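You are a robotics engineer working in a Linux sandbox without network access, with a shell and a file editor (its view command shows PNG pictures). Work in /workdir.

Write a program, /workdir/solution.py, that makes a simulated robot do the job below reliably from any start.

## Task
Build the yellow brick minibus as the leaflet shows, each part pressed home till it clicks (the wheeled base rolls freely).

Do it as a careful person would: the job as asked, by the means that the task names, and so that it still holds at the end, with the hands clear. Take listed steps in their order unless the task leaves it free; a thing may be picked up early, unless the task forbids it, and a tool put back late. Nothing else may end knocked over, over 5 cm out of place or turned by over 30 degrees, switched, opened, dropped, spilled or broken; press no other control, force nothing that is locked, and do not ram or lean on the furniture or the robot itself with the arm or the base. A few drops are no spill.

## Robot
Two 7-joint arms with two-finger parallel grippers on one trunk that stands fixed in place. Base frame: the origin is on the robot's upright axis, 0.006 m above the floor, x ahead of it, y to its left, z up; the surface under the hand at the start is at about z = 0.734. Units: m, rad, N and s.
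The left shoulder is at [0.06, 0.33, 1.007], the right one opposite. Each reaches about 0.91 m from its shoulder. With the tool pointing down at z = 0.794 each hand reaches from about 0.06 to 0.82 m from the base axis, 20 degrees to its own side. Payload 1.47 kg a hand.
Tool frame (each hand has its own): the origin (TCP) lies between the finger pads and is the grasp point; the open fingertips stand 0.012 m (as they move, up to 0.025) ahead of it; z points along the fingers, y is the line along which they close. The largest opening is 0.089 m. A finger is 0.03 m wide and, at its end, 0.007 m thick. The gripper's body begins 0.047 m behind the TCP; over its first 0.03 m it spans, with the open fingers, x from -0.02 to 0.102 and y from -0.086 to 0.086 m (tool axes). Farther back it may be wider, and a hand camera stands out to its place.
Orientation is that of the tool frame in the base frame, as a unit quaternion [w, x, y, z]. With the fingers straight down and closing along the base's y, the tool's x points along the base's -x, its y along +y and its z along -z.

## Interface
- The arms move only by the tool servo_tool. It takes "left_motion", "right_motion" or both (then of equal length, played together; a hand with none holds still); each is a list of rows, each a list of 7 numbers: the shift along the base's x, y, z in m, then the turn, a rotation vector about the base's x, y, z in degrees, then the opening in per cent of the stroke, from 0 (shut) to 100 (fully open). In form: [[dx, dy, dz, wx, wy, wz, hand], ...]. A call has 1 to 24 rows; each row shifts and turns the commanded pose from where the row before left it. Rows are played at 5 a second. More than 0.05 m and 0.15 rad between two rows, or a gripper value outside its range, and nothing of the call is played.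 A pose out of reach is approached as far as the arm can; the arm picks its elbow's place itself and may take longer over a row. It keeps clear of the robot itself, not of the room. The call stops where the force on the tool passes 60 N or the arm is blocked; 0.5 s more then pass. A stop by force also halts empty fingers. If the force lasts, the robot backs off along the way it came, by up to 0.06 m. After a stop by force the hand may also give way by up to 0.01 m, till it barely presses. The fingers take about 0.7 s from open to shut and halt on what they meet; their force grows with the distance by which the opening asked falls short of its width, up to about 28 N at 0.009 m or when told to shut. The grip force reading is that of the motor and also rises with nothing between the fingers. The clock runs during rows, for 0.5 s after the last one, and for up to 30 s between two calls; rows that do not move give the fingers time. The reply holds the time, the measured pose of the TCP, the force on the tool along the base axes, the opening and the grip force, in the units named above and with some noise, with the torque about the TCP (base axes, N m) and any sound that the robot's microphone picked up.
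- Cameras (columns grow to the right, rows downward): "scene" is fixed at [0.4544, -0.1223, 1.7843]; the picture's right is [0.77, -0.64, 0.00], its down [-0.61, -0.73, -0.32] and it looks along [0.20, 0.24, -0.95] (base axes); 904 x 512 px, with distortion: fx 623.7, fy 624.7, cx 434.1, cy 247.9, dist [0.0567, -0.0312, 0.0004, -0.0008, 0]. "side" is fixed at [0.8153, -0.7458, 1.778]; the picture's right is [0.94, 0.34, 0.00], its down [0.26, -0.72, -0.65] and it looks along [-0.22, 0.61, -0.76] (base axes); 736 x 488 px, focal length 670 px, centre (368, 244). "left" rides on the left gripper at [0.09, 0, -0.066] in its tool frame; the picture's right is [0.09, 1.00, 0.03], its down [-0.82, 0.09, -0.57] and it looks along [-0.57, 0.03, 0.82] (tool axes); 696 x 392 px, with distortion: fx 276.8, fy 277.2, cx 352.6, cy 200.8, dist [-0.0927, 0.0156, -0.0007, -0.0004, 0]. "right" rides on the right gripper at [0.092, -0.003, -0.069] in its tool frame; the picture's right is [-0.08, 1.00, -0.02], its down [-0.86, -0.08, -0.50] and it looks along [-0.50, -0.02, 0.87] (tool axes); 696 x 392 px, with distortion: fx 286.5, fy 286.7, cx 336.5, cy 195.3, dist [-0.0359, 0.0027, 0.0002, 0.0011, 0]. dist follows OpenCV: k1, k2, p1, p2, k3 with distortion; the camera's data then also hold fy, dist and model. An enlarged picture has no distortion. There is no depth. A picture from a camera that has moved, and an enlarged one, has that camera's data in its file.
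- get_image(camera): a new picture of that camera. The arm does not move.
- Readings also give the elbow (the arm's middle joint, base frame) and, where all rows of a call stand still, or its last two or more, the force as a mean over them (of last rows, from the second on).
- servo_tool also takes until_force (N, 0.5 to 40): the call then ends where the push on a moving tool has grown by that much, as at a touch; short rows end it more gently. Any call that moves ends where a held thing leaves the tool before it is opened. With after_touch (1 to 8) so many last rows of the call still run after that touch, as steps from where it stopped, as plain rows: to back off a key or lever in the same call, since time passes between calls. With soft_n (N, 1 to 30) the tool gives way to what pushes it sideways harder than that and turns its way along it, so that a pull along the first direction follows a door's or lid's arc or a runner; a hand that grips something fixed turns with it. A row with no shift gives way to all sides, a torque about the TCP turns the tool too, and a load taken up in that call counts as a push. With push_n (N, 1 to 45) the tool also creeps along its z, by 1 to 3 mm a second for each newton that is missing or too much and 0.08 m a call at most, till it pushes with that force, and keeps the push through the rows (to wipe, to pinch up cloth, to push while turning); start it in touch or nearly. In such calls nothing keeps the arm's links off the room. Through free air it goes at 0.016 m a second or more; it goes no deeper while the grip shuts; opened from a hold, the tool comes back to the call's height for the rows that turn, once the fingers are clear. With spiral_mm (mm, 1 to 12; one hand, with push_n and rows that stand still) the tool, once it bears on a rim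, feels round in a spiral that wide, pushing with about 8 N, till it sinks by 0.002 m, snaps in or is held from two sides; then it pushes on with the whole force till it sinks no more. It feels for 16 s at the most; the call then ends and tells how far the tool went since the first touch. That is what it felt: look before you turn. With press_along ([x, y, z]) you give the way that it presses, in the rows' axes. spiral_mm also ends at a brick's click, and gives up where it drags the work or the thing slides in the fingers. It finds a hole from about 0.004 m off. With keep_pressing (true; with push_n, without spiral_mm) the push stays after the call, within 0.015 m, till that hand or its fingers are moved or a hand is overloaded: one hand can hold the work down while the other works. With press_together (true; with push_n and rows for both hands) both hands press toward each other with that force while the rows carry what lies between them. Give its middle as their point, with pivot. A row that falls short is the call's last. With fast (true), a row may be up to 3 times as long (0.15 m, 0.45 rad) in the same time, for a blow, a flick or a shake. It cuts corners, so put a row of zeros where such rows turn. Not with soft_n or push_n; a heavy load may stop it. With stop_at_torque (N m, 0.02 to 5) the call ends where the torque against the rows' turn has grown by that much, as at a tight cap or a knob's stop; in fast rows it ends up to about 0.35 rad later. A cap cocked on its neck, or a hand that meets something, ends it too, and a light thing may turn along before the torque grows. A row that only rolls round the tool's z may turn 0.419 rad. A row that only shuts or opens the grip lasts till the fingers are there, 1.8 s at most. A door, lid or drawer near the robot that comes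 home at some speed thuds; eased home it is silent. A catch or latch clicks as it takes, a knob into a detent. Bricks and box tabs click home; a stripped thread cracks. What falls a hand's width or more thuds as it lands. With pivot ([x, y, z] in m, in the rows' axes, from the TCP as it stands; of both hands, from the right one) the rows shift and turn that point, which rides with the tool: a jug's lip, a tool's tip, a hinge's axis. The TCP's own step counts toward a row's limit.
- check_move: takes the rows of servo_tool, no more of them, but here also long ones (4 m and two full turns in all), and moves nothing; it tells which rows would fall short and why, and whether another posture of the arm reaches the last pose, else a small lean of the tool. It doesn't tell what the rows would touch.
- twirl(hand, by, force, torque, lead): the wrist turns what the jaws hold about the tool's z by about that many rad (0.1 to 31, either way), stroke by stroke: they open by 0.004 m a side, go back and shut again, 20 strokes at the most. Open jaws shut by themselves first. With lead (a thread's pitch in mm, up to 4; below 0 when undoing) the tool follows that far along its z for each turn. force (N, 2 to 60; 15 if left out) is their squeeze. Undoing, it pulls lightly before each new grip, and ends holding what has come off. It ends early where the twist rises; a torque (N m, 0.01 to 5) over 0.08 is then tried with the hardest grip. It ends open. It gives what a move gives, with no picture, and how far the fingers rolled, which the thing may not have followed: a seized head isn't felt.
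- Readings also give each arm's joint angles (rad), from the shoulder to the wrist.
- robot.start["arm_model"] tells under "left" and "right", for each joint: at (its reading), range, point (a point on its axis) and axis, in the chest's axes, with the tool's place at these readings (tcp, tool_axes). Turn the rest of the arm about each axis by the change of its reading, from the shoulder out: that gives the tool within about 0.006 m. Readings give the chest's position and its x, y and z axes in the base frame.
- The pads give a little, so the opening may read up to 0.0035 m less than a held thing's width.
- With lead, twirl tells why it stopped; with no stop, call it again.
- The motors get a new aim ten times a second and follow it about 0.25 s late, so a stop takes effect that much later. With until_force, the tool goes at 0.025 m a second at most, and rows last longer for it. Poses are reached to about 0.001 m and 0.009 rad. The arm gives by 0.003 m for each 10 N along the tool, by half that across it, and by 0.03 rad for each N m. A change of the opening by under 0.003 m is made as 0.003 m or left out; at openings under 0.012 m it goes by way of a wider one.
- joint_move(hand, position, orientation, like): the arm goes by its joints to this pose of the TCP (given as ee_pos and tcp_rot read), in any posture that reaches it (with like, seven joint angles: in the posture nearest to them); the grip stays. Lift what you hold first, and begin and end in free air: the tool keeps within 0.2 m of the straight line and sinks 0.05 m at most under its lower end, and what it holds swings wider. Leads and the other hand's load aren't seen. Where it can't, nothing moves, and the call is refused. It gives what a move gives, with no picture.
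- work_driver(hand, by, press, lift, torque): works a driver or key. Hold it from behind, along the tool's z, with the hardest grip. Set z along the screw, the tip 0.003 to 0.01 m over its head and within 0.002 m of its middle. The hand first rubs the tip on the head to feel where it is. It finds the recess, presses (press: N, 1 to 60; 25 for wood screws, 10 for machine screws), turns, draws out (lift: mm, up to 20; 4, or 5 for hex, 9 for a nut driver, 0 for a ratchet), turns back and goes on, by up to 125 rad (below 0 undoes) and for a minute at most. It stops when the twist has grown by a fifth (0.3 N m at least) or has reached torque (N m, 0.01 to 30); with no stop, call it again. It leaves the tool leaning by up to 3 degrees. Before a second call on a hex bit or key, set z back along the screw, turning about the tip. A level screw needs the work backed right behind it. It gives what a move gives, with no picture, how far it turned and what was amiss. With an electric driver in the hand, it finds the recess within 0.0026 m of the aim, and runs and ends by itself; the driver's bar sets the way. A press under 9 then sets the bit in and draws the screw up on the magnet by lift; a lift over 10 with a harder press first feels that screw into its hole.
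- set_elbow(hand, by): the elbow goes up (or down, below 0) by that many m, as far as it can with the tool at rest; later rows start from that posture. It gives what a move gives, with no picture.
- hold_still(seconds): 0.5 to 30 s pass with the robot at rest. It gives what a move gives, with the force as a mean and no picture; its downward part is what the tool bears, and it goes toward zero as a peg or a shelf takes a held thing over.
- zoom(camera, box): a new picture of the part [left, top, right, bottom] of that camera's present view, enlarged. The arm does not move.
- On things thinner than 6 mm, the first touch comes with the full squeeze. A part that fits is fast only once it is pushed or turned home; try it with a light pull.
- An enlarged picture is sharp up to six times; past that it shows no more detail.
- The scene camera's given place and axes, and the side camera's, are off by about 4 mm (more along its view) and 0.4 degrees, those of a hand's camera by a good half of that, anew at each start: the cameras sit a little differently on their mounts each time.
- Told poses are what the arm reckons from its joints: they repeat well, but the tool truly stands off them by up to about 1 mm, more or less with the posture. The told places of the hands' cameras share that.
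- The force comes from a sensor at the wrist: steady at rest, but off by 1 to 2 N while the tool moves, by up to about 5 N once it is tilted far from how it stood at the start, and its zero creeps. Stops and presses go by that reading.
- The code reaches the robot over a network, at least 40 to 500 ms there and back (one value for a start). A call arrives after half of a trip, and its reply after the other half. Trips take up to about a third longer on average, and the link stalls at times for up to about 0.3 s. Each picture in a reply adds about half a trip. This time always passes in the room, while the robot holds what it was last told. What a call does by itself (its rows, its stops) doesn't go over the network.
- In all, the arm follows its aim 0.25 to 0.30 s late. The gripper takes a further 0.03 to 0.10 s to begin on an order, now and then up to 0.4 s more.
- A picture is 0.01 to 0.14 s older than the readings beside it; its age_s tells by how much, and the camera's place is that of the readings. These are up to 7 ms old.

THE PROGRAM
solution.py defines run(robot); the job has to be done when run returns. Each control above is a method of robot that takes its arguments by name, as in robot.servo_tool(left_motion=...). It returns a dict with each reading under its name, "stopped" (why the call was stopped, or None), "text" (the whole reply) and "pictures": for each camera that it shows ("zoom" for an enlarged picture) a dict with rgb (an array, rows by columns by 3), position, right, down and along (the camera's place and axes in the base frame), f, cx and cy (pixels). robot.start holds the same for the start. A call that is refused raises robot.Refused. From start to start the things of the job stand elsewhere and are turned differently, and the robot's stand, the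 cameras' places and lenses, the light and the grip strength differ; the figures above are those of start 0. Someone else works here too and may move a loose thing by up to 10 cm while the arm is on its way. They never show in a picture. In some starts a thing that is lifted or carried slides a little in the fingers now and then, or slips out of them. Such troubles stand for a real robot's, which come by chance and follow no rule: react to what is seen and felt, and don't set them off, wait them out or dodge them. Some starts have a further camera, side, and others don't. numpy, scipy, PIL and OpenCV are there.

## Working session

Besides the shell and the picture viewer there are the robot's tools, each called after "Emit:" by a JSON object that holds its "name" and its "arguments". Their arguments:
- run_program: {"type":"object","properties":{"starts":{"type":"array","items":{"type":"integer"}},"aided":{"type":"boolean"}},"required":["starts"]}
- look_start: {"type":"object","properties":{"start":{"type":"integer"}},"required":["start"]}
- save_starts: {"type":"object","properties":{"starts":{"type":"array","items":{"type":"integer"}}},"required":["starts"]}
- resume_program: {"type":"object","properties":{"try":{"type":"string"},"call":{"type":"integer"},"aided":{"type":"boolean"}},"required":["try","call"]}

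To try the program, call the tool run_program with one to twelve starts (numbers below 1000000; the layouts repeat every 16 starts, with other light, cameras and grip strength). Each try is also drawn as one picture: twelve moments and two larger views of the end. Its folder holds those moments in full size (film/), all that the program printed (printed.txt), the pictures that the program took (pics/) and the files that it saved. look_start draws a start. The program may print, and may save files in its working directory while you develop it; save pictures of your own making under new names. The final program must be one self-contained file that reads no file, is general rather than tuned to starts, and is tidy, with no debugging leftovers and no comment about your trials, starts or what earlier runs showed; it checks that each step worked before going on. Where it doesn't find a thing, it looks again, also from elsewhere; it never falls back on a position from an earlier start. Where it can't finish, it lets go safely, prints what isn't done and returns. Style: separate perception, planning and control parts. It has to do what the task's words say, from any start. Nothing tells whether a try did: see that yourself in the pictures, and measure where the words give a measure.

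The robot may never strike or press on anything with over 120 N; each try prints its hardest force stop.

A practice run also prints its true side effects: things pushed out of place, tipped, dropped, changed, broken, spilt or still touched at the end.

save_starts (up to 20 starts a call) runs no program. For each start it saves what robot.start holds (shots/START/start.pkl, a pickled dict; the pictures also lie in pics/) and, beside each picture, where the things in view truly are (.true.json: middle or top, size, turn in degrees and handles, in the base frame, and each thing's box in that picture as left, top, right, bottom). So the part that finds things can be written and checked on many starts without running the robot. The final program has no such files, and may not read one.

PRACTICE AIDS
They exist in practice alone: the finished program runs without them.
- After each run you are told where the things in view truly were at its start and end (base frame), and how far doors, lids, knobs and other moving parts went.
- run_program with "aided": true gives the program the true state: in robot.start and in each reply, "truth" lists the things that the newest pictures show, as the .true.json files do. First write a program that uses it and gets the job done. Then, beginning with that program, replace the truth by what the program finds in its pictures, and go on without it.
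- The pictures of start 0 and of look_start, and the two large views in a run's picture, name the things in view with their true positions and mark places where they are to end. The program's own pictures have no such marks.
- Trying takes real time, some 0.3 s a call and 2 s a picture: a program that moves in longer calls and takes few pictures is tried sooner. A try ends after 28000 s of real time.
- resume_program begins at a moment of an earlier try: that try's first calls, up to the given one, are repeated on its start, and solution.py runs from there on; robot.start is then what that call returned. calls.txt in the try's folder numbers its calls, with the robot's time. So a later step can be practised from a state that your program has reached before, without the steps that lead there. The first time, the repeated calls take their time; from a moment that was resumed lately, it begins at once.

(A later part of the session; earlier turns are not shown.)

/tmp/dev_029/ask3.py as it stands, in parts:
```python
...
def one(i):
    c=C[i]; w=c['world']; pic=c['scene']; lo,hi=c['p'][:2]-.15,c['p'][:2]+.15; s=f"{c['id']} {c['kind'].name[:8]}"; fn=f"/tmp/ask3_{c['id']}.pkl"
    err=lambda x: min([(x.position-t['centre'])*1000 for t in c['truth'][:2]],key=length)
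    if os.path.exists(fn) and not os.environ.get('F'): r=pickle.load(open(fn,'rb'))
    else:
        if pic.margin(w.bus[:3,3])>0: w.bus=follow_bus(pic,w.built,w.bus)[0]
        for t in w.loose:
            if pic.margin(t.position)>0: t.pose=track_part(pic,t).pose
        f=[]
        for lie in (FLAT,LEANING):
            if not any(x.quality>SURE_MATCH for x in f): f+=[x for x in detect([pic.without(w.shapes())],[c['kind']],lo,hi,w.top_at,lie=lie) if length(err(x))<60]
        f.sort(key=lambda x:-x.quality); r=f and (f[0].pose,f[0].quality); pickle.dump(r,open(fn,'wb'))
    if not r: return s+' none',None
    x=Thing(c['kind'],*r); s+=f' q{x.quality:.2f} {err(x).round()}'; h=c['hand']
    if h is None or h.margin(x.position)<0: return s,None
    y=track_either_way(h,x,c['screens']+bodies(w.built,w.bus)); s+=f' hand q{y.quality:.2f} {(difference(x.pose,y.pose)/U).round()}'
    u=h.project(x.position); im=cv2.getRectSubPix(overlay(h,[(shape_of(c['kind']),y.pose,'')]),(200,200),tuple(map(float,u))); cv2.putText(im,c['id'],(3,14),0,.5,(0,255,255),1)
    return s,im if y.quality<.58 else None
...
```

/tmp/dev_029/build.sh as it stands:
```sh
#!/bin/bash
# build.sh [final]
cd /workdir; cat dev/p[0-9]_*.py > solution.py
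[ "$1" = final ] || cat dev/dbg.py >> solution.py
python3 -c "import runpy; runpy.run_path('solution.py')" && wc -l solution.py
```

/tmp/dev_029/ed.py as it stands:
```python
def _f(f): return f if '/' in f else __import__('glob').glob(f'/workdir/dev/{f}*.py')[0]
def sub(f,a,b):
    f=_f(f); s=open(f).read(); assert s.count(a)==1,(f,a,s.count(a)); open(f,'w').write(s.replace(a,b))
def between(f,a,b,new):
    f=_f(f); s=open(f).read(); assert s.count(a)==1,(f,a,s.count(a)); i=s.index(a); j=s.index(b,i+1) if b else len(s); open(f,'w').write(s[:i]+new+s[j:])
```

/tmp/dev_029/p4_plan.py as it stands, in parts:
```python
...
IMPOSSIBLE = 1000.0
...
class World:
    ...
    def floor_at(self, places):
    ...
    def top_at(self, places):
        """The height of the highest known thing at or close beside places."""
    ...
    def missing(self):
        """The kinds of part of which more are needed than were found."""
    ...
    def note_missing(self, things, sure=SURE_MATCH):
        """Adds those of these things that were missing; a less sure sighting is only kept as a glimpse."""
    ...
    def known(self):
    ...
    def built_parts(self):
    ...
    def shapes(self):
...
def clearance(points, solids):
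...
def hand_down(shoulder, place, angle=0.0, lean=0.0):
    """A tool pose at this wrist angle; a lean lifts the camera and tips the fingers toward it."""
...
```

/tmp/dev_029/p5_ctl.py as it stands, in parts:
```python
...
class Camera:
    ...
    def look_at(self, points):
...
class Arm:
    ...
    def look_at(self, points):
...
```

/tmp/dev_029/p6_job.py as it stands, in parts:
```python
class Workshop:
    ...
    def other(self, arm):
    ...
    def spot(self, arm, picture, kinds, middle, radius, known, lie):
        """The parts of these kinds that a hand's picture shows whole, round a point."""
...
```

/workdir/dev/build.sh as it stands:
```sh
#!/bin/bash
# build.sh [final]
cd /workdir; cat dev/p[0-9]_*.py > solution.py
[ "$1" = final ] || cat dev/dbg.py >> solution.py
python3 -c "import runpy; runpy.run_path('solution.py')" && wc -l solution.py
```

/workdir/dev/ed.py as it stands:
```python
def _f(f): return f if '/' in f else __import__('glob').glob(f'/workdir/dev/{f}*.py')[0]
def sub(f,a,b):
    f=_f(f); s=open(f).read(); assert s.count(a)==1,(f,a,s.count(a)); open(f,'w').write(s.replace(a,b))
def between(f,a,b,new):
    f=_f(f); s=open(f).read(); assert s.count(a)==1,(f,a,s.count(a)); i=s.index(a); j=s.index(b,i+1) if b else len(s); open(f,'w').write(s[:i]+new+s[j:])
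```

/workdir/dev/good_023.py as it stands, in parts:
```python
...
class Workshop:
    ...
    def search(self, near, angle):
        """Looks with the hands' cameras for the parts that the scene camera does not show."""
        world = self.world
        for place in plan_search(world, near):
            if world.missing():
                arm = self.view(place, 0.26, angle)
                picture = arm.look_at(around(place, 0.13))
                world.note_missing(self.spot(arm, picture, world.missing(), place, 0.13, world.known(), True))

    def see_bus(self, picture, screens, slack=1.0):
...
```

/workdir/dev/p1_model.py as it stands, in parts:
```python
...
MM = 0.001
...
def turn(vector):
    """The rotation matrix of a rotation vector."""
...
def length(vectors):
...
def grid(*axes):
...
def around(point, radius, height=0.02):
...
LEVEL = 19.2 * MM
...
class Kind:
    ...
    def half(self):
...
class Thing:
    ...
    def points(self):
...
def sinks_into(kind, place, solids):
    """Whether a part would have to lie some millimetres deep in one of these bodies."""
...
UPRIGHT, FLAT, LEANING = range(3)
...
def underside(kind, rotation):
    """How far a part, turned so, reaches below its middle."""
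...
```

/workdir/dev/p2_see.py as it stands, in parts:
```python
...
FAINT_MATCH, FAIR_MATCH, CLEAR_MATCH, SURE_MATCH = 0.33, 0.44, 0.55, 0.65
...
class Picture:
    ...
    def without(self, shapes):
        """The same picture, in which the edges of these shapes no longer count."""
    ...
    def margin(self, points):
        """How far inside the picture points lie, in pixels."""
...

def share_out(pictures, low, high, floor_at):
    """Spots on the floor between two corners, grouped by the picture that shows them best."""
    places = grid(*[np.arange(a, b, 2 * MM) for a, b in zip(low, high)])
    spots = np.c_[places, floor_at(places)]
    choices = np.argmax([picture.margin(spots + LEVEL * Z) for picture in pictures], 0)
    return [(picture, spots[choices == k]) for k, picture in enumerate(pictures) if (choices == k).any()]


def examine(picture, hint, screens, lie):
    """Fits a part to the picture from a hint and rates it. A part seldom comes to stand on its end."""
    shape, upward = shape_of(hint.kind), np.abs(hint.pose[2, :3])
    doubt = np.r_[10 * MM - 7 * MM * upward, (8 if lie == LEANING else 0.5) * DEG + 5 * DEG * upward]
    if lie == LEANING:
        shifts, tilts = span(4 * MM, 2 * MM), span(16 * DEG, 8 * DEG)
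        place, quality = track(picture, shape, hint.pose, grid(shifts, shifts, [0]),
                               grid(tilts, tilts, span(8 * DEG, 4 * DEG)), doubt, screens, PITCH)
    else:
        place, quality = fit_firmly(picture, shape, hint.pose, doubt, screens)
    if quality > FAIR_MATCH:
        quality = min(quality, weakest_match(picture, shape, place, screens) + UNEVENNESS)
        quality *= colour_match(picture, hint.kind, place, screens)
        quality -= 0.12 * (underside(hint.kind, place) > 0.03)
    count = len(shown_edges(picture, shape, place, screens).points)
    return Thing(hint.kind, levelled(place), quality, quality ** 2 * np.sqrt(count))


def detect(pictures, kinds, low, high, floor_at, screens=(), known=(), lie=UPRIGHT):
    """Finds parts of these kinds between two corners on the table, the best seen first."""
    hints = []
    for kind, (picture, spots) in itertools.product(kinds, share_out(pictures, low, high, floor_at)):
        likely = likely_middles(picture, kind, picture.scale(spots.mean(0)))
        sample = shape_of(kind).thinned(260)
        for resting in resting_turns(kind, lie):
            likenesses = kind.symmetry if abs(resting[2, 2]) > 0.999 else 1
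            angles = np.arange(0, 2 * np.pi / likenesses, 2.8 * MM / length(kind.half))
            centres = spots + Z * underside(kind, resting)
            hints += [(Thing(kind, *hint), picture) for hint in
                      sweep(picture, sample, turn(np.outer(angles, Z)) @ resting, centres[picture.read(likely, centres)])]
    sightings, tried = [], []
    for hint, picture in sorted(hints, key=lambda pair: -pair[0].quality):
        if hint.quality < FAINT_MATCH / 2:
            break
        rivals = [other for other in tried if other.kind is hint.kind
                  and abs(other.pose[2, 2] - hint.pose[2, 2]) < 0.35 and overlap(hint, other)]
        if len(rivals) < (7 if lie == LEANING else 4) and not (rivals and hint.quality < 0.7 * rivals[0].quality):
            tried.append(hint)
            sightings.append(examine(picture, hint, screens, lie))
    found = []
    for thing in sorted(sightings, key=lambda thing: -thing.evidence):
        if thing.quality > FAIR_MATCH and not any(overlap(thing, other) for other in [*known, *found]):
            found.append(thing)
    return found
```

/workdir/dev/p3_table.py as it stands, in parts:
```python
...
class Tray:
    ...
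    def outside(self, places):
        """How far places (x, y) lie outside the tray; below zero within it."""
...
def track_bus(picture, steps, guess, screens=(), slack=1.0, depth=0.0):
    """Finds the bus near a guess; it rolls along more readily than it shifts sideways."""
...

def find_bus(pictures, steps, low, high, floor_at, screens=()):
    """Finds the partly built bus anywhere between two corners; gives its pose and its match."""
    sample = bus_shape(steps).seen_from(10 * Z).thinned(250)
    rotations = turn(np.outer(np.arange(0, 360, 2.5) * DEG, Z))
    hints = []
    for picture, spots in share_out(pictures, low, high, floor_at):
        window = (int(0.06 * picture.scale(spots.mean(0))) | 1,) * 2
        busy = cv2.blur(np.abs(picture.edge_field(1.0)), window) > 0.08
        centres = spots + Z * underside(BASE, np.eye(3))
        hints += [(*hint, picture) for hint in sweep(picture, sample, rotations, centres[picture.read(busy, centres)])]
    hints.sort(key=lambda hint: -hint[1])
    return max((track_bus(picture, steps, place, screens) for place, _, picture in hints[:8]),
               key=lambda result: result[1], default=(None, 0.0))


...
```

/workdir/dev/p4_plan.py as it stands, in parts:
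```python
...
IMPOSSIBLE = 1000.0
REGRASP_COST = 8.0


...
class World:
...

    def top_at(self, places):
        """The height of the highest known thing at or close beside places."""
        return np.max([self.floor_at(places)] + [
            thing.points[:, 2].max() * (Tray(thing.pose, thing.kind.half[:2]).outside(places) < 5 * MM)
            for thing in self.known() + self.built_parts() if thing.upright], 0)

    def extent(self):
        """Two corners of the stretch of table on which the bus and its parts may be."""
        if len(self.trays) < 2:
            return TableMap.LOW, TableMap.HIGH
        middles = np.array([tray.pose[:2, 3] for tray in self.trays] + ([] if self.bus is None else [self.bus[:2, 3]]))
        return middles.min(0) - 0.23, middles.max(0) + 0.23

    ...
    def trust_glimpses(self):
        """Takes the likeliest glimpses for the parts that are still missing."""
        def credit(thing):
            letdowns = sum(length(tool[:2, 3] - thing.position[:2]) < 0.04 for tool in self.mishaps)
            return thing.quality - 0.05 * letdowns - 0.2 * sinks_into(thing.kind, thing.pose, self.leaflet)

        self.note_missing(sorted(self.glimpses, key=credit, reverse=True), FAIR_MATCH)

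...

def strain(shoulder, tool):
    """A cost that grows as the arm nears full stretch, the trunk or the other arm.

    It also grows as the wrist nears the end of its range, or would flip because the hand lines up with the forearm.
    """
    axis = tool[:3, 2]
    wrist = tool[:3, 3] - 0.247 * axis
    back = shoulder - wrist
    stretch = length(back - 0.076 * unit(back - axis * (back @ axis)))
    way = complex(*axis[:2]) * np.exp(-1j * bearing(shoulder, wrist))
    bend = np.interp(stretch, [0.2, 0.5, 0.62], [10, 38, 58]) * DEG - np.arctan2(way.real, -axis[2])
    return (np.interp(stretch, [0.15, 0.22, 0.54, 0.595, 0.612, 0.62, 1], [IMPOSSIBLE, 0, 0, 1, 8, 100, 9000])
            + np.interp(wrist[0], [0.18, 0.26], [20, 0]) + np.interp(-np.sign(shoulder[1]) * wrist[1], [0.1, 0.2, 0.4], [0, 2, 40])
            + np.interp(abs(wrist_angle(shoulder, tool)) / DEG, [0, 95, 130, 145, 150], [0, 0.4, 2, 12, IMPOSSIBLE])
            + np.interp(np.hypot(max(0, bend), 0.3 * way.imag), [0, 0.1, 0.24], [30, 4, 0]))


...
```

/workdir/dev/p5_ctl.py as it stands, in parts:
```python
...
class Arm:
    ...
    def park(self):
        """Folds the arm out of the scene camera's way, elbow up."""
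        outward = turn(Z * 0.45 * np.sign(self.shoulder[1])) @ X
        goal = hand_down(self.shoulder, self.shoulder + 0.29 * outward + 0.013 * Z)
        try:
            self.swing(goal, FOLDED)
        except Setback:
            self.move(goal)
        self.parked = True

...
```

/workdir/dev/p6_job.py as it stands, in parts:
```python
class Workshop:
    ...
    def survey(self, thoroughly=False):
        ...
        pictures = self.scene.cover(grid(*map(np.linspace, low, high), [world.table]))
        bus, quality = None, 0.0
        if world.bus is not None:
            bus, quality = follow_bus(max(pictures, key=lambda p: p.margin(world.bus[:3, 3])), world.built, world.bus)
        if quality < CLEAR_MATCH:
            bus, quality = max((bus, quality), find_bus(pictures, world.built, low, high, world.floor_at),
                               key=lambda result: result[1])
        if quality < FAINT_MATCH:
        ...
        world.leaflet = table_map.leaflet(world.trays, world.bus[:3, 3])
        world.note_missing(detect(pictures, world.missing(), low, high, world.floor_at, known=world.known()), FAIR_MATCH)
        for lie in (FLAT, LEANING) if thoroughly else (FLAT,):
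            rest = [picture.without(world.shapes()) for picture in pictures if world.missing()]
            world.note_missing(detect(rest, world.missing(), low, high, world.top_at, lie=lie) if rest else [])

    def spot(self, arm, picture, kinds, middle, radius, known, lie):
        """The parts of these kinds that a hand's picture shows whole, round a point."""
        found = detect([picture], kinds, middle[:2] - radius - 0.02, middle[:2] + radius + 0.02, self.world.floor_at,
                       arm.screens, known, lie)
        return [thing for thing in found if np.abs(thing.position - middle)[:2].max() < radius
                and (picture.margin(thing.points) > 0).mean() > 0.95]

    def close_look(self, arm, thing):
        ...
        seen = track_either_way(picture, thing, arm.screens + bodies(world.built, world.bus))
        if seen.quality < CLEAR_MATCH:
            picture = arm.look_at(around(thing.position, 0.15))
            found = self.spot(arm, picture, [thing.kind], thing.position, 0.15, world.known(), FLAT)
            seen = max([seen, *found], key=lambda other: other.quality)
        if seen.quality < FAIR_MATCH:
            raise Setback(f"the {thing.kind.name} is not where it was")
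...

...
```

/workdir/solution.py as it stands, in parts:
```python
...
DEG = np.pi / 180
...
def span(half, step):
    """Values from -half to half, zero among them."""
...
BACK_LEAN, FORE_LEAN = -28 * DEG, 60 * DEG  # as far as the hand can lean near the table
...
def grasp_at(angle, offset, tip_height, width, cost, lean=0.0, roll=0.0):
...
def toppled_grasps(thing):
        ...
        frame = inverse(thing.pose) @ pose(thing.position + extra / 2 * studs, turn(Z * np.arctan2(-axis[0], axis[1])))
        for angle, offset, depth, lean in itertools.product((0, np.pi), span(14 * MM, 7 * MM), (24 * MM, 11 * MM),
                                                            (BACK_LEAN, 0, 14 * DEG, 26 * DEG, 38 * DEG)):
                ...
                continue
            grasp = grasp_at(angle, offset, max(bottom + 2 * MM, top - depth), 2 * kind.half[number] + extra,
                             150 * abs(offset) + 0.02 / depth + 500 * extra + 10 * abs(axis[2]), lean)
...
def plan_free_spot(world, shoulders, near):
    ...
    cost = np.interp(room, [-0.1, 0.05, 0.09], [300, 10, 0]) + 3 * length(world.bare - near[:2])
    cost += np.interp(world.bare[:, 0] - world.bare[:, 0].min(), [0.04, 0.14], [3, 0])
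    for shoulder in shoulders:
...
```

```bash
cd /workdir/dev && python3 - <<'EOF'
from ed import *
between('p2','def share_out(','def examine','''def share_out(pictures, spots):
    """Spots, grouped by the picture that shows them best."""
    choices = np.argmax([picture.margin(spots + LEVEL * Z) for picture in pictures], 0)
    return [(picture, spots[choices == k]) for k, picture in enumerate(pictures) if (choices == k).any()]


''')
sub('p2','''def detect(pictures, kinds, low, high, floor_at, screens=(), known=(), lie=UPRIGHT):
    """Finds parts of these kinds between two corners on the table, the best seen first."""''','''def detect(pictures, kinds, floor, screens=(), known=(), lie=UPRIGHT):
    """Finds parts of these kinds that rest on some spot of a floor, the best seen first."""''')
sub('p2','share_out(pictures, low, high, floor_at)','share_out(pictures, floor)')
sub('p2','if hint.quality < FAINT_MATCH / 2:','if hint.quality < FAINT_MATCH / 2 or lie == LEANING and len(tried) > 200:')
sub('p2','quality -= 0.12 * (underside(hint.kind, place) > 0.03)','quality -= 0.12 if underside(hint.kind, place) > 0.03 else 0.0')
sub('p3','''def find_bus(pictures, steps, low, high, floor_at, screens=()):
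    """Finds the partly built bus anywhere between two corners; gives its pose and its match."""''','''def find_bus(pictures, steps, floor):
    """Finds the partly built bus on any spot of a floor; gives its pose and its match."""''')
sub('p3','share_out(pictures, low, high, floor_at)','share_out(pictures, floor)')
sub('p3','(track_bus(picture, steps, place, screens) for place','(track_bus(picture, steps, place) for place')
between('p4','    def top_at(','    def extent','''    def floor(self, low, high):
        """Close spots on the table and in the trays, between two corners."""
        places = grid(*[np.arange(a, b, 2 * MM) for a, b in zip(low, high)])
        return np.c_[places, self.floor_at(places)]

    def landing(self, floor, lie):
        """Where over a floor a fallen part may rest so: also on top of known things, and leaning only near some."""
        things = [thing for thing in self.known() + self.built_parts() if thing.upright]
        gaps = np.array([Tray(thing.pose, thing.kind.half[:2]).outside(floor) for thing in things])
        tops = [thing.points[:, 2].max() * (gap < 5 * MM) for thing, gap in zip(things, gaps)]
        spots = np.c_[floor[:, :2], np.max([floor[:, 2], *tops], 0)]
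        return spots[(np.min([*gaps] + [tray.outside(floor) for tray in self.trays], 0) < 0.05) | (lie == FLAT)]

    def is_on_table(self, point):
        """Whether a point lies near the bare table or a tray, and not on the leaflet with its drawn parts."""
        gap = min([*length(self.bare - point[:2]), *[tray.outside(point) for tray in self.trays]], default=0.0)
        return gap < 0.08 and clearance(point, self.leaflet) > -0.015

''')
sub('p4','''        self.note_missing(sorted(self.glimpses, key=credit, reverse=True), FAIR_MATCH)''','''        likely = [thing for thing in self.glimpses if self.is_on_table(thing.position)]
        self.note_missing(sorted(likely, key=credit, reverse=True), FAIR_MATCH)''')
sub('p4',' - 0.2 * sinks_into(thing.kind, thing.pose, self.leaflet)','')
# park spot
sub('p4','def strain(shoulder','''def park_pose(shoulder):
    """Where a hand waits, out of the way of the scene camera and of the other arm."""
    return hand_down(shoulder, shoulder + [0.261, 0.126 * np.sign(shoulder[1]), 0.013])


def strain(shoulder''')
sub('p4','''PARKED = ''' if False else '''REGRASP_COST = 8.0
''','''REGRASP_COST = 8.0
''')
sub('p4','''def park_pose(shoulder):
    """Where a hand waits, out of the way of the scene camera and of the other arm."""
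    return hand_down(shoulder, shoulder + [0.261, 0.126 * np.sign(shoulder[1]), 0.013])
''','''def parking_place(shoulder):
    """Where a hand waits, out of the way of the scene camera and of the other arm."""
    return shoulder + [0.261, 0.126 * np.sign(shoulder[1]), 0.013]
''')
sub('p4','''            + np.interp(wrist[0], [0.18, 0.26], [20, 0]) + np.interp(-np.sign(shoulder[1]) * wrist[1], [0.1, 0.2, 0.4], [0, 2, 40])
''','''            + np.interp(wrist[0], [0.18, 0.26], [20, 0])
            + np.interp(-np.sign(shoulder[1]) * wrist[1], [0.1, 0.2, 0.4], [0, 2, 40])
            + np.interp(length((wrist - parking_place(shoulder * [1, -1, 1]))[:2]), [0.22, 0.26], [IMPOSSIBLE, 0])
''')
sub('p5','''        outward = turn(Z * 0.45 * np.sign(self.shoulder[1])) @ X
        goal = hand_down(self.shoulder, self.shoulder + 0.29 * outward + 0.013 * Z)
''','''        goal = hand_down(self.shoulder, parking_place(self.shoulder))
''')
sub('p6','''        bus, quality = None, 0.0
''','''        floor, bus, quality = world.floor(low, high), None, 0.0
''')
sub('p6','''find_bus(pictures, world.built, low, high, world.floor_at),
                               key=lambda result: result[1])''','''find_bus(pictures, world.built, floor), key=lambda result: result[1])''')
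sub('p6','detect(pictures, world.missing(), low, high, world.floor_at, known','detect(pictures, world.missing(), floor, known')
between('p6','            rest = [picture.without','    def spot(','''            if world.missing():
                rest = [picture.without(world.shapes()) for picture in pictures]
                world.note_missing(detect(rest, world.missing(), world.landing(floor, lie), lie=lie))

''')
sub('p6','''        found = detect([picture], kinds, middle[:2] - radius - 0.02, middle[:2] + radius + 0.02, self.world.floor_at,
                       arm.screens, known, lie)
        return [thing for thing in found if np.abs(thing.position - middle)[:2].max() < radius
                and (picture.margin(thing.points) > 0).mean() > 0.95]''','''        floor = self.world.floor(middle[:2] - radius - 0.02, middle[:2] + radius + 0.02)
        return [thing for thing in detect([picture], kinds, floor, arm.screens, known, lie)
                if np.abs(thing.position - middle)[:2].max() < radius and (picture.margin(thing.points) > 0).mean() > 0.95]''')
between('p6','''        if seen.quality < CLEAR_MATCH:
            picture = arm.look_at(around(thing.position, 0.15))''','''        if seen.quality < FAIR_MATCH:''','''        for lie, radius in ((FLAT, 0.15), (LEANING, 0.02)):
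            if seen.quality < (CLEAR_MATCH if seen.upright else SURE_MATCH):
                middle = seen.position if seen.quality > FAIR_MATCH else thing.position
                picture = arm.look_at(around(middle, max(radius, 0.085)))
                found = self.spot(arm, picture, [thing.kind], middle, radius, world.known(), lie)
                seen = max([seen] + [other for other in found if world.is_on_table(other.position)],
                           key=lambda other: other.quality + 0.05 * (other is seen))
''')
EOF
sed -i "s/detect(\[pic.without(w.shapes())\],\[c\['kind'\]\],lo,hi,w.top_at,lie=lie)/detect([pic.without(w.shapes())],[c['kind']],w.landing(w.floor(lo,hi),lie),lie=lie)/" ask3.py
python3 ask3.py > /tmp/ask_old.txt; (F=1 timeout 570 python3 ask3.py > /tmp/ask_new.txt; paste -d'|' <(cut -c1-20,21-200 /tmp/ask_old.txt | sed 's/\[[^]]*\]$//' ) <(cut -d' ' -f3- /tmp/ask_new.txt | sed 's/\[[^]]*\]$//') | tr -s ' ')
```

```text
21:74 white br q0.64 [ 0. -0. -2.] hand q0.69 |br q0.65 [0. 0. 0.] hand q0.69 
21:88 small wi q0.69 [ 1. -2. -2.] hand q0.75 |wi q0.69 [ 1. -2. -2.] hand q0.75 
21:104 orange r none|r none
21:118 yellow b q0.79 [-2. -1. -0.] hand q0.62 |b q0.79 [-2. -1. -0.] hand q0.62 
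21:134 yellow b q0.82 [ 1. -1. -2.] hand q0.69 |b q0.82 [ 1. -1. -2.] hand q0.69 
21:148 yellow s q0.74 [ 1. -3. -0.] hand q0.75 |s q0.74 [ 1. -3. -0.] hand q0.75 
34:255 small wi q0.76 [ 1. -3. -0.] hand q0.80 |wi q0.76 [ 1. -3. -0.] hand q0.80 
34:270 small wi q0.67 [-0. 1. -1.] hand q0.70 |wi q0.67 [-0. 1. -1.] hand q0.70 
34:287 orange r q0.58 [ 2. -2. -0.] hand q0.63 |r q0.58 [ 2. -2. -0.] hand q0.63 
34:303 white br q0.69 [-1. -1. -1.] hand q0.63 |br q0.72 [-1. -1. -1.] hand q0.63 
34:317 yellow b q0.57 [8. 3. 0.] hand q0.51 |b q0.84 [ 3. -0. -5.] hand q0.87 
34:331 yellow b q0.69 [ 0. -1. 0.] hand q0.63 |b q0.66 [-0. -1. -1.] hand q0.63 
34:345 wide win q0.77 [ 3. -2. -0.] hand q0.83 |win q0.77 [ 3. -2. -0.] hand q0.83 
39:238 small wi q0.60 [ 1. -0. -5.] hand q0.71 |wi q0.60 [ 1. -0. -4.] hand q0.72 
39:253 yellow b q0.87 [ 1. -3. -3.] hand q0.77 |b q0.87 [ 1. -3. -3.] hand q0.77 
39:268 orange r q0.64 [-1. -1. 0.] hand q0.60 |r q0.61 [-1. -0. 2.] hand q0.54 
39:284 white br q0.73 [ 2. -1. -3.] hand q0.68 |br q0.74 [ 3. -1. -8.] hand q0.68 
39:298 wide win q0.76 [ 0. 1. -1.] hand q0.78 |win q0.75 [ 0. 1. -1.] hand q0.81 
39:312 yellow b q0.62 [ 3. -0. 0.] hand q0.74 |b q0.64 [ 3. -1. 12.] hand q0.40 
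46:170 small wi q0.77 [-0. 0. -1.] hand q0.71 |wi q0.77 [-0. 0. -1.] hand q0.71 
46:187 wide win q0.73 [-1. 2. -2.] hand q0.72 |win q0.73 [-1. 2. -2.] hand q0.72 
46:204 white br q0.63 [-3. -1. -3.] hand q0.64 |br q0.63 [-2. -1. -4.] hand q0.64 
46:221 orange r q0.68 [ 2. -1. 1.] hand q0.68 |r q0.68 [ 2. -1. 1.] hand q0.68 
46:253 yellow b q0.70 [-1. 0. -1.] hand q0.66 |b q0.70 [-1. 0. -1.] hand q0.66 
46:267 wide win q0.64 [ 1. -1. -2.] hand q0.50 |win q0.73 [-2. -1. -2.] hand q0.64 
49:123 orange r none|r q0.60 [0. 0. 3.] hand q0.59 
49:137 small wi q0.74 [-0. 1. 6.] hand q0.55 |wi q0.73 [-2. 2. 5.] hand q0.64 
49:154 wide win q0.77 [-1. 3. 3.] hand q0.79 |win q0.77 [-1. 3. 3.] hand q0.79 
49:169 white br q0.71 [-3. 2. 2.] hand q0.46 |br q0.71 [-3. 2. 2.] hand q0.46 
49:183 wide win q0.83 [ 2. -0. 2.] hand q0.84 |win q0.83 [ 2. -0. 2.] hand q0.84 
49:197 small wi q0.73 [-1. 0. 2.] hand q0.70 |wi q0.73 [-1. 0. 2.] hand q0.70 
49:211 yellow b q0.66 [-2. 2. 2.] hand q0.54 |b q0.66 [-2. 2. 2.] hand q0.54 
52:70 wide win q0.68 [ 0. 1. -7.] hand q0.66 |win q0.68 [ 0. 1. -7.] hand q0.66 
52:84 small wi q0.61 [-1. 0. -4.] hand q0.62 |wi q0.73 [-1. 0. -0.] hand q0.61 
52:99 yellow b q0.80 [-1. 0. -6.] hand q0.68 |b q0.80 [-1. 0. -6.] hand q0.68 
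52:115 yellow s q0.85 [ 3. 1. -4.] hand q0.80 |s q0.85 [ 3. 1. -4.] hand q0.80 
52:132 white br q0.73 [-1. 0. -6.] hand q0.66 |br q0.73 [-1. 0. -6.] hand q0.66 
52:147 yellow b q0.74 [-0. 1. -7.] hand q0.67 |b q0.74 [-0. 1. -7.] hand q0.67 
52:163 wide win q0.78 [ 3. -1. -1.] hand q0.76 |win q0.64 [ 3. -1. -0.] hand q0.76 
```

```bash
cd /workdir/dev && python3 - <<'EOF'
from ed import *
between('p4','        for angle, offset, depth, lean in itertools.product((0, np.pi), span(14 * MM, 7 * MM), (24','            grasp = grasp_at(angle, offset, max(bottom','''        depths = [30 * MM] if kind.form == "round" and extra == 0 else [24 * MM, 11 * MM]
        for angle, offset, depth, lean in itertools.product((0, np.pi), span(14 * MM, 7 * MM), depths,
                                                            (BACK_LEAN, 0, 14 * DEG, 26 * DEG, 38 * DEG)):
''')
sub('p4','[0.04, 0.14], [3, 0])','[0.03, 0.17], [4, 0])')
EOF
cd .. && bash dev/build.sh && cat dev/slip.py >> solution.py
```

```text
2215 solution.py
```

Emit:
{"name": "run_program", "arguments": {"starts": [73,74,75,76,77,78]}}

```text
start 73: the program ran to its end; ended at 1116 s after 629 calls; force stops 0; side effects: none; picture: runs/030_start73/film.png
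truly, at the start (base frame, m): dark grey wheeled base middle [0.606, 0.057, 0.753], turned -30.0 degrees; yellow two-by-four brick middle [0.787, -0.28, 0.751], turned -71.0 degrees; yellow two-by-four brick middle [0.693, 0.303, 0.751], turned -117.0 degrees; white two-by-four brick middle [0.595, -0.28, 0.751], turned 178.0 degrees; yellow two-by-four sloped brick middle [0.638, -0.201, 0.751], turned -148.0 degrees; blue one-by-four window frame middle [0.689, -0.182, 0.761], turned 123.0 degrees; blue one-by-two window frame middle [0.704, -0.323, 0.761], turned -65.0 degrees; blue one-by-two window frame middle [0.552, 0.195, 0.761], turned -71.0 degrees; blue one-by-four window frame middle [0.693, -0.266, 0.761], turned 178.0 degrees; yellow two-by-four brick middle [0.619, 0.425, 0.751], turned -70.0 degrees; white two-by-four brick middle [0.662, -0.413, 0.751], turned -158.0 degrees; yellow two-by-four brick middle [0.552, 0.4, 0.751], turned 27.0 degrees; orange round brick middle [0.552, 0.303, 0.751], turned -79.0 degrees; crayons middle [0.534, -0.818, 0.761], turned 0.0 degrees; toy wheel middle [0.584, 0.116, 0.749], turned to -0.0 degrees (shut 0.0, open 360.0); toy wheel middle [0.543, 0.047, 0.749], turned to -0.0 degrees (shut 0.0, open 360.0)
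truly, at the end (base frame, m): dark grey wheeled base middle [0.457, -0.004, 0.753], turned -89.0 degrees; yellow two-by-four brick middle [0.456, 0.012, 0.837], turned 0.0 degrees; yellow two-by-four brick middle [0.441, -0.036, 0.779], turned -89.0 degrees; white two-by-four brick middle [0.457, -0.02, 0.837], turned 1.0 degrees; yellow two-by-four sloped brick middle [0.456, 0.044, 0.779], turned 91.0 degrees; blue one-by-four window frame middle [0.457, -0.06, 0.808], turned 1.0 degrees; blue one-by-two window frame middle [0.481, -0.019, 0.808], turned -89.0 degrees; blue one-by-two window frame middle [0.433, -0.02, 0.808], turned -89.0 degrees; blue one-by-four window frame middle [0.456, 0.02, 0.808], turned 1.0 degrees; yellow two-by-four brick middle [0.457, -0.052, 0.837], turned -179.0 degrees; white two-by-four brick middle [0.456, 0.012, 0.779], turned 1.0 degrees; yellow two-by-four brick middle [0.473, -0.036, 0.779], turned -89.0 degrees; orange round brick middle [0.456, 0.012, 0.856], turned -89.0 degrees
truly, parts that move: toy wheel turns from 0 (shut) to 360 (open) degrees: -0 at the start, -0 to -0 on the way, -0 at the end; toy wheel turns from 0 (shut) to 360 (open) degrees: -0 at the start, -0 to -0 on the way, -0 at the end; toy wheel turns from 0 (shut) to 360 (open) degrees: -0 at the start, -0 to -0 on the way, -0 at the end; toy wheel turns from 0 (shut) to 360 (open) degrees: -0 at the start, -0 to -0 on the way, -0 at the end; toy wheel turns from 0 (shut) to 360 (open) degrees: -0.2 at the start, -0.2 to -0.2 on the way, -0.2 at the end; toy wheel turns from 0 (shut) to 360 (open) degrees: 0.1 at the start, 0.1 to 0.1 on the way, 0.1 at the end; toy wheel turns from 0 (shut) to 360 (open) degrees: -1.2 at the start, -1.2 to -1.2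 on the way, -1.2 at the end; toy wheel turns from 0 (shut) to 360 (open) degrees: -0.3 at the start, -0.3 to -0.3 on the way, -0.3 at the end

start 74: the program ran to its end; ended at 803 s after 481 calls; force stops 0; side effects: none; picture: runs/030_start74/film.png
truly, at the start (base frame, m): dark grey wheeled base middle [0.599, 0.054, 0.757], turned 103.0 degrees; yellow two-by-four brick middle [0.518, 0.433, 0.755], turned 11.0 degrees; yellow two-by-four brick middle [0.737, -0.351, 0.755], turned 12.0 degrees; white two-by-four brick middle [0.549, -0.288, 0.755], turned 114.0 degrees; yellow two-by-four sloped brick middle [0.581, 0.448, 0.755], turned 9.0 degrees; blue one-by-four window frame middle [0.637, 0.402, 0.765], turned 92.0 degrees; blue one-by-two window frame middle [0.545, 0.371, 0.765], turned -174.0 degrees; blue one-by-two window frame middle [0.603, -0.399, 0.765], turned 59.0 degrees; blue one-by-four window frame middle [0.648, 0.249, 0.765], turned -163.0 degrees; yellow two-by-four brick middle [0.529, 0.255, 0.755], turned -122.0 degrees; white two-by-four brick middle [0.654, 0.332, 0.755], turned 178.0 degrees; yellow two-by-four brick middle [0.638, -0.261, 0.755], turned -114.0 degrees; orange round brick middle [0.586, -0.339, 0.755], turned -38.0 degrees; toy wheel middle [0.548, 0.093, 0.753], turned to -0.0 degrees (shut 0.0, open 360.0); toy wheel middle [0.626, 0.111, 0.753], turned to -0.0 degrees (shut 0.0, open 360.0); left brick tray middle [0.624, 0.338, 0.747], turned -89.0 degrees
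truly, at the end (base frame, m): dark grey wheeled base middle [0.454, 0.0, 0.757], turned 89.0 degrees; yellow two-by-four brick middle [0.453, -0.016, 0.841], turned 179.0 degrees; yellow two-by-four brick middle [0.47, 0.031, 0.783], turned 89.0 degrees; white two-by-four brick middle [0.453, 0.016, 0.841], turned 179.0 degrees; yellow two-by-four sloped brick middle [0.453, -0.049, 0.783], turned -91.0 degrees; blue one-by-four window frame middle [0.454, 0.056, 0.812], turned 179.0 degrees; blue one-by-two window frame middle [0.478, 0.015, 0.812], turned -91.0 degrees; blue one-by-two window frame middle [0.43, 0.016, 0.812], turned 89.0 degrees; blue one-by-four window frame middle [0.453, -0.024, 0.812], turned 179.0 degrees; yellow two-by-four brick middle [0.454, 0.048, 0.841], turned -1.0 degrees; white two-by-four brick middle [0.453, -0.016, 0.783], turned -1.0 degrees; yellow two-by-four brick middle [0.438, 0.032, 0.783], turned -91.0 degrees; orange round brick middle [0.453, -0.016, 0.86], turned -1.0 degrees; left brick tray middle [0.624, 0.338, 0.747], turned -89.0 degrees
truly, parts that move: toy wheel turns from 0 (shut) to 360 (open) degrees: -0 at the start, -0 to -0 on the way, -0 at the end; toy wheel turns from 0 (shut) to 360 (open) degrees: -0 at the start, -0 to -0 on the way, -0 at the end; toy wheel turns from 0 (shut) to 360 (open) degrees: -0 at the start, -40.5 to 1.4 on the way, -40.5 at the end; toy wheel turns from 0 (shut) to 360 (open) degrees: -0 at the start, -0 to -0 on the way, -0 at the end; toy wheel turns from 0 (shut) to 360 (open) degrees: -0 at the start, -0 to -0 on the way, -0 at the end; toy wheel turns from 0 (shut) to 360 (open) degrees: 0.1 at the start, 0.1 to 0.1 on the way, 0.1 at the end; toy wheel turns from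 0 (shut) to 360 (open) degrees: 1.4 at the start, 1.4 to 1.4 on the way, 1.4 at the end; toy wheel turns from 0 (shut) to 360 (open) degrees: 4.3 at the start, 4.3 to 4.3 on the way, 4.3 at the end

start 75: the program ran to its end; ended at 1021 s after 600 calls; force stops 0; side effects: none; picture: runs/030_start75/film.png
truly, at the start (base frame, m): dark grey wheeled base middle [0.671, 0.045, 0.75], turned 69.0 degrees; yellow two-by-four brick middle [0.709, 0.319, 0.748], turned -49.0 degrees; yellow two-by-four brick middle [0.605, 0.422, 0.748], turned -138.0 degrees; white two-by-four brick middle [0.525, -0.106, 0.748], turned -101.0 degrees; yellow two-by-four sloped brick middle [0.699, -0.155, 0.748], turned -35.0 degrees; blue one-by-four window frame middle [0.694, 0.506, 0.753], turned -4.0 degrees; blue one-by-two window frame middle [0.59, -0.314, 0.757], turned 0.0 degrees; blue one-by-two window frame middle [0.579, 0.253, 0.757], turned 78.0 degrees; blue one-by-four window frame middle [0.555, -0.255, 0.757], turned 19.0 degrees; yellow two-by-four brick middle [0.607, -0.109, 0.748], turned 74.0 degrees; white two-by-four brick middle [0.682, 0.455, 0.748], turned 78.0 degrees; yellow two-by-four brick middle [0.657, -0.237, 0.748], turned 4.0 degrees; orange round brick middle [0.618, 0.358, 0.748], turned -153.0 degrees; left brick tray middle [0.628, -0.225, 0.74], turned -98.0 degrees; toy wheel middle [0.651, 0.105, 0.746], turned to -0.0 degrees (shut 0.0, open 360.0); toy wheel middle [0.616, 0.014, 0.746], turned to -0.0 degrees (shut 0.0, open 360.0)
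truly, at the end (base frame, m): dark grey wheeled base middle [0.443, 0.06, 0.75], turned 91.0 degrees; yellow two-by-four brick middle [0.46, 0.029, 0.776], turned 91.0 degrees; yellow two-by-four brick middle [0.427, 0.028, 0.776], turned 91.0 degrees; white two-by-four brick middle [0.442, 0.076, 0.776], turned 1.0 degrees; yellow two-by-four sloped brick middle [0.442, 0.108, 0.776], turned 91.0 degrees; blue one-by-four window frame middle [0.442, 0.084, 0.804], turned -179.0 degrees; blue one-by-two window frame middle [0.419, 0.044, 0.804], turned -89.0 degrees; blue one-by-two window frame middle [0.467, 0.045, 0.804], turned 91.0 degrees; blue one-by-four window frame middle [0.444, 0.004, 0.804], turned 1.0 degrees; yellow two-by-four brick middle [0.442, 0.077, 0.833], turned -179.0 degrees; white two-by-four brick middle [0.443, 0.044, 0.833], turned 1.0 degrees; yellow two-by-four brick middle [0.444, 0.012, 0.833], turned -179.0 degrees; orange round brick middle [0.442, 0.077, 0.852], turned -179.0 degrees; crayons middle [0.361, -0.74, 0.741], turned -11.0 degrees; clay middle [0.468, -0.773, 0.742], turned -92.0 degrees; toy wheel middle [0.402, 0.108, 0.746], turned to -8.2 degrees (shut 0.0, open 360.0)
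truly, parts that move: toy wheel turns from 0 (shut) to 360 (open) degrees: -0 at the start, -0 to -0 on the way, -0 at the end; toy wheel turns from 0 (shut) to 360 (open) degrees: -0 at the start, -0.1 to -0 on the way, -0.1 at the end; toy wheel turns from 0 (shut) to 360 (open) degrees: -0 at the start, -13.5 to 10.3 on the way, -8.2 at the end; toy wheel turns from 0 (shut) to 360 (open) degrees: -0 at the start, -0 to 0.4 on the way, 0.4 at the end; toy wheel turns from 0 (shut) to 360 (open) degrees: -0 at the start, -0.3 to -0 on the way, -0.3 at the end; toy wheel turns from 0 (shut) to 360 (open) degrees: 0.2 at the start, 0.2 to 0.2 on the way, 0.2 at the end; toy wheel turns from 0 (shut) to 360 (open) degrees: 0.2 at the start, 0.2 to 0.2 on the way, 0.2 at the end; toy wheel turns from 0 (shut) to 360 (open) degrees: -0.8 at the start, -0.8 to -0.8 on the way, -0.8 at the end

start 76: the program ran to its end; ended at 1196 s after 681 calls; force stops 0; side effects: none; picture: runs/030_start76/film.png
truly, at the start (base frame, m): dark grey wheeled base middle [0.725, 0.038, 0.75], turned -152.0 degrees; yellow two-by-four brick middle [0.825, -0.185, 0.747], turned 151.0 degrees; yellow two-by-four brick middle [0.554, 0.309, 0.747], turned -34.0 degrees; white two-by-four brick middle [0.668, 0.154, 0.747], turned 3.0 degrees; yellow two-by-four sloped brick middle [0.73, -0.304, 0.747], turned -117.0 degrees; blue one-by-four window frame middle [0.742, -0.149, 0.757], turned -87.0 degrees; blue one-by-two window frame middle [0.744, -0.234, 0.757], turned 175.0 degrees; blue one-by-two window frame middle [0.596, 0.151, 0.757], turned 102.0 degrees; blue one-by-four window frame middle [0.773, -0.36, 0.757], turned -1.0 degrees; yellow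 two-by-four brick middle [0.653, -0.246, 0.747], turned 12.0 degrees; white two-by-four brick middle [0.685, -0.158, 0.747], turned -111.0 degrees; yellow two-by-four brick middle [0.718, 0.34, 0.747], turned -12.0 degrees; orange round brick middle [0.579, 0.228, 0.747], turned 159.0 degrees; crayons middle [0.572, -0.825, 0.741], turned 0.0 degrees
truly, at the end (base frame, m): dark grey wheeled base middle [0.469, 0.01, 0.75], turned -91.0 degrees; yellow two-by-four brick middle [0.469, 0.025, 0.833], turned -1.0 degrees; yellow two-by-four brick middle [0.468, -0.039, 0.833], turned -1.0 degrees; white two-by-four brick middle [0.469, 0.026, 0.775], turned -1.0 degrees; yellow two-by-four sloped brick middle [0.469, 0.058, 0.775], turned 89.0 degrees; blue one-by-four window frame middle [0.468, -0.046, 0.804], turned 179.0 degrees; blue one-by-two window frame middle [0.444, -0.006, 0.804], turned -91.0 degrees; blue one-by-two window frame middle [0.492, -0.007, 0.804], turned 89.0 degrees; blue one-by-four window frame middle [0.469, 0.034, 0.804], turned 179.0 degrees; yellow two-by-four brick middle [0.452, -0.022, 0.775], turned -91.0 degrees; white two-by-four brick middle [0.468, -0.006, 0.833], turned -1.0 degrees; yellow two-by-four brick middle [0.484, -0.023, 0.775], turned -91.0 degrees; orange round brick middle [0.469, 0.025, 0.852], turned 89.0 degrees
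truly, parts that move: toy wheel turns from 0 (shut) to 360 (open) degrees: -0 at the start, -0 to -0 on the way, -0 at the end; toy wheel turns from 0 (shut) to 360 (open) degrees: -0 at the start, -0 to -0 on the way, -0 at the end; toy wheel turns from 0 (shut) to 360 (open) degrees: -0 at the start, -0 to -0 on the way, -0 at the end; toy wheel turns from 0 (shut) to 360 (open) degrees: -0 at the start, -0 to -0 on the way, -0 at the end; toy wheel turns from 0 (shut) to 360 (open) degrees: -0.9 at the start, -0.9 to -0.9 on the way, -0.9 at the end; toy wheel turns from 0 (shut) to 360 (open) degrees: -3.7 at the start, -3.7 to -3.7 on the way, -3.7 at the end; toy wheel turns from 0 (shut) to 360 (open) degrees: 0.1 at the start, 0.1 to 0.1 on the way, 0.1 at the end; toy wheel turns from 0 (shut) to 360 (open) degrees: -0.6 at the start, -0.6 to -0.6 on the way, -0.6 at the end

start 77: the program ran to its end; ended at 2076 s after 906 calls; force stops 1, the hardest at 60 N; side effects: none; picture: runs/030_start77/film.png
truly, at the start (base frame, m): dark grey wheeled base middle [0.632, -0.01, 0.768], turned 129.0 degrees; yellow two-by-four brick middle [0.538, -0.176, 0.765], turned 132.0 degrees; yellow two-by-four brick middle [0.662, 0.407, 0.765], turned -69.0 degrees; white two-by-four brick middle [0.649, -0.176, 0.765], turned -90.0 degrees; yellow two-by-four sloped brick middle [0.785, 0.323, 0.765], turned 141.0 degrees; blue one-by-four window frame middle [0.717, 0.427, 0.775], turned 136.0 degrees; blue one-by-two window frame middle [0.624, 0.239, 0.775], turned -164.0 degrees; blue one-by-two window frame middle [0.465, -0.308, 0.775], turned 80.0 degrees; blue one-by-four window frame middle [0.71, 0.199, 0.775], turned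 151.0 degrees; yellow two-by-four brick middle [0.588, -0.308, 0.765], turned -157.0 degrees; white two-by-four brick middle [0.595, 0.286, 0.765], turned 165.0 degrees; yellow two-by-four brick middle [0.712, 0.282, 0.765], turned -71.0 degrees; orange round brick middle [0.499, -0.204, 0.765], turned -43.0 degrees; right brick tray middle [0.605, -0.26, 0.758], turned -104.0 degrees; toy wheel middle [0.632, -0.073, 0.764], turned to 0.0 degrees (shut 0.0, open 360.0); toy wheel middle [0.57, 0.003, 0.764], turned to 0.0 degrees (shut 0.0, open 360.0)
truly, at the end (base frame, m): dark grey wheeled base middle [0.448, 0.055, 0.768], turned 90.0 degrees; yellow two-by-four brick middle [0.464, 0.087, 0.793], turned 90.0 degrees; yellow two-by-four brick middle [0.448, 0.103, 0.851], turned 0.0 degrees; white two-by-four brick middle [0.448, 0.071, 0.851], turned 0.0 degrees; yellow two-by-four sloped brick middle [0.448, 0.007, 0.793], turned -90.0 degrees; blue one-by-four window frame middle [0.449, 0.111, 0.822], turned 0.0 degrees; blue one-by-two window frame middle [0.424, 0.071, 0.822], turned -90.0 degrees; blue one-by-two window frame middle [0.472, 0.071, 0.822], turned -90.0 degrees; blue one-by-four window frame middle [0.448, 0.031, 0.822], turned 180.0 degrees; yellow two-by-four brick middle [0.432, 0.087, 0.793], turned -90.0 degrees; white two-by-four brick middle [0.448, 0.039, 0.793], turned 0.0 degrees; yellow two-by-four brick middle [0.448, 0.039, 0.851], turned 180.0 degrees; orange round brick middle [0.448, 0.039, 0.87], turned 90.0 degrees; crayons middle [0.359, -0.776, 0.759], turned -11.0 degrees; right brick tray middle [0.605, -0.26, 0.758], turned -104.0 degrees; toy wheel middle [0.408, 0.104, 0.764], turned to 0.5 degrees (shut 0.0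, open 360.0)
truly, parts that move: toy wheel turns from 0 (shut) to 360 (open) degrees: 0 at the start, 0 to 0 on the way, 0 at the end; toy wheel turns from 0 (shut) to 360 (open) degrees: 0 at the start, 0 to 0 on the way, 0 at the end; toy wheel turns from 0 (shut) to 360 (open) degrees: 0 at the start, 0 to 0 on the way, 0 at the end; toy wheel turns from 0 (shut) to 360 (open) degrees: 0 at the start, 0 to 0 on the way, 0 at the end; toy wheel turns from 0 (shut) to 360 (open) degrees: -6.8 at the start, -6.8 to -6.8 on the way, -6.8 at the end; toy wheel turns from 0 (shut) to 360 (open) degrees: -0.3 at the start, -0.3 to -0.3 on the way, -0.3 at the end; toy wheel turns from 0 (shut) to 360 (open) degrees: -7.2 at the start, -7.2 to -7.2 on the way, -7.2 at the end; toy wheel turns from 0 (shut) to 360 (open) degrees: -7.7 at the start, -7.7 to -7.7 on the way, -7.7 at the end

start 78: the program ran to its end; ended at 1603 s after 861 calls; force stops 0; side effects: none; picture: runs/030_start78/film.png
truly, at the start (base frame, m): dark grey wheeled base middle [0.677, 0.122, 0.757], turned -125.0 degrees; yellow two-by-four brick middle [0.705, 0.448, 0.754], turned 108.0 degrees; yellow two-by-four brick middle [0.614, 0.29, 0.754], turned 130.0 degrees; white two-by-four brick middle [0.778, -0.12, 0.754], turned -53.0 degrees; yellow two-by-four sloped brick middle [0.721, -0.212, 0.754], turned -179.0 degrees; blue one-by-four window frame middle [0.682, -0.108, 0.764], turned 169.0 degrees; blue one-by-two window frame middle [0.697, -0.306, 0.764], turned 17.0 degrees; blue one-by-two window frame middle [0.592, 0.388, 0.764], turned -140.0 degrees; blue one-by-four window frame middle [0.766, -0.281, 0.764], turned -71.0 degrees; yellow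 two-by-four brick middle [0.608, -0.239, 0.754], turned 102.0 degrees; white two-by-four brick middle [0.716, 0.306, 0.754], turned -148.0 degrees; yellow two-by-four brick middle [0.608, -0.141, 0.754], turned -178.0 degrees; orange round brick middle [0.748, 0.486, 0.754], turned -69.0 degrees; toy wheel middle [0.616, 0.104, 0.753], turned to -0.0 degrees (shut 0.0, open 360.0); left brick tray middle [0.707, -0.21, 0.747], turned -74.0 degrees; toy wheel middle [0.672, 0.185, 0.753], turned to -0.0 degrees (shut 0.0, open 360.0)
truly, at the end (base frame, m): dark grey wheeled base middle [0.459, 0.01, 0.757], turned 92.0 degrees; yellow two-by-four brick middle [0.477, -0.022, 0.782], turned 92.0 degrees; yellow two-by-four brick middle [0.459, 0.025, 0.84], turned -178.0 degrees; white two-by-four brick middle [0.459, 0.026, 0.782], turned 2.0 degrees; yellow two-by-four sloped brick middle [0.457, 0.058, 0.782], turned 92.0 degrees; blue one-by-four window frame middle [0.458, 0.034, 0.811], turned -178.0 degrees; blue one-by-two window frame middle [0.436, -0.007, 0.811], turned 92.0 degrees; blue one-by-two window frame middle [0.484, -0.005, 0.811], turned -88.0 degrees; blue one-by-four window frame middle [0.462, -0.046, 0.811], turned -178.0 degrees; yellow two-by-four brick middle [0.445, -0.023, 0.782], turned 92.0 degrees; white two-by-four brick middle [0.46, -0.006, 0.84], turned -177.0 degrees; yellow two-by-four brick middle [0.461, -0.038, 0.84], turned 3.0 degrees; orange round brick middle [0.459, 0.025, 0.859], turned -88.0 degrees
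truly, parts that move: toy wheel turns from 0 (shut) to 360 (open) degrees: -0 at the start, -0 to -0 on the way, -0 at the end; toy wheel turns from 0 (shut) to 360 (open) degrees: -0 at the start, -0 to 0.2 on the way, 0.2 at the end; toy wheel turns from 0 (shut) to 360 (open) degrees: -0 at the start, -2.3 to -0 on the way, -2.3 at the end; toy wheel turns from 0 (shut) to 360 (open) degrees: -0 at the start, -0 to -0 on the way, -0 at the end; toy wheel turns from 0 (shut) to 360 (open) degrees: 0.2 at the start, 0.2 to 0.2 on the way, 0.2 at the end; toy wheel turns from 0 (shut) to 360 (open) degrees: 0.1 at the start, 0.1 to 0.1 on the way, 0.1 at the end; toy wheel turns from 0 (shut) to 360 (open) degrees: -1.8 at the start, -1.8 to -1.8 on the way, -1.8 at the end; toy wheel turns from 0 (shut) to 360 (open) degrees: 0.2 at the start, 0.2 to 0.2 on the way, 0.2 at the end
```

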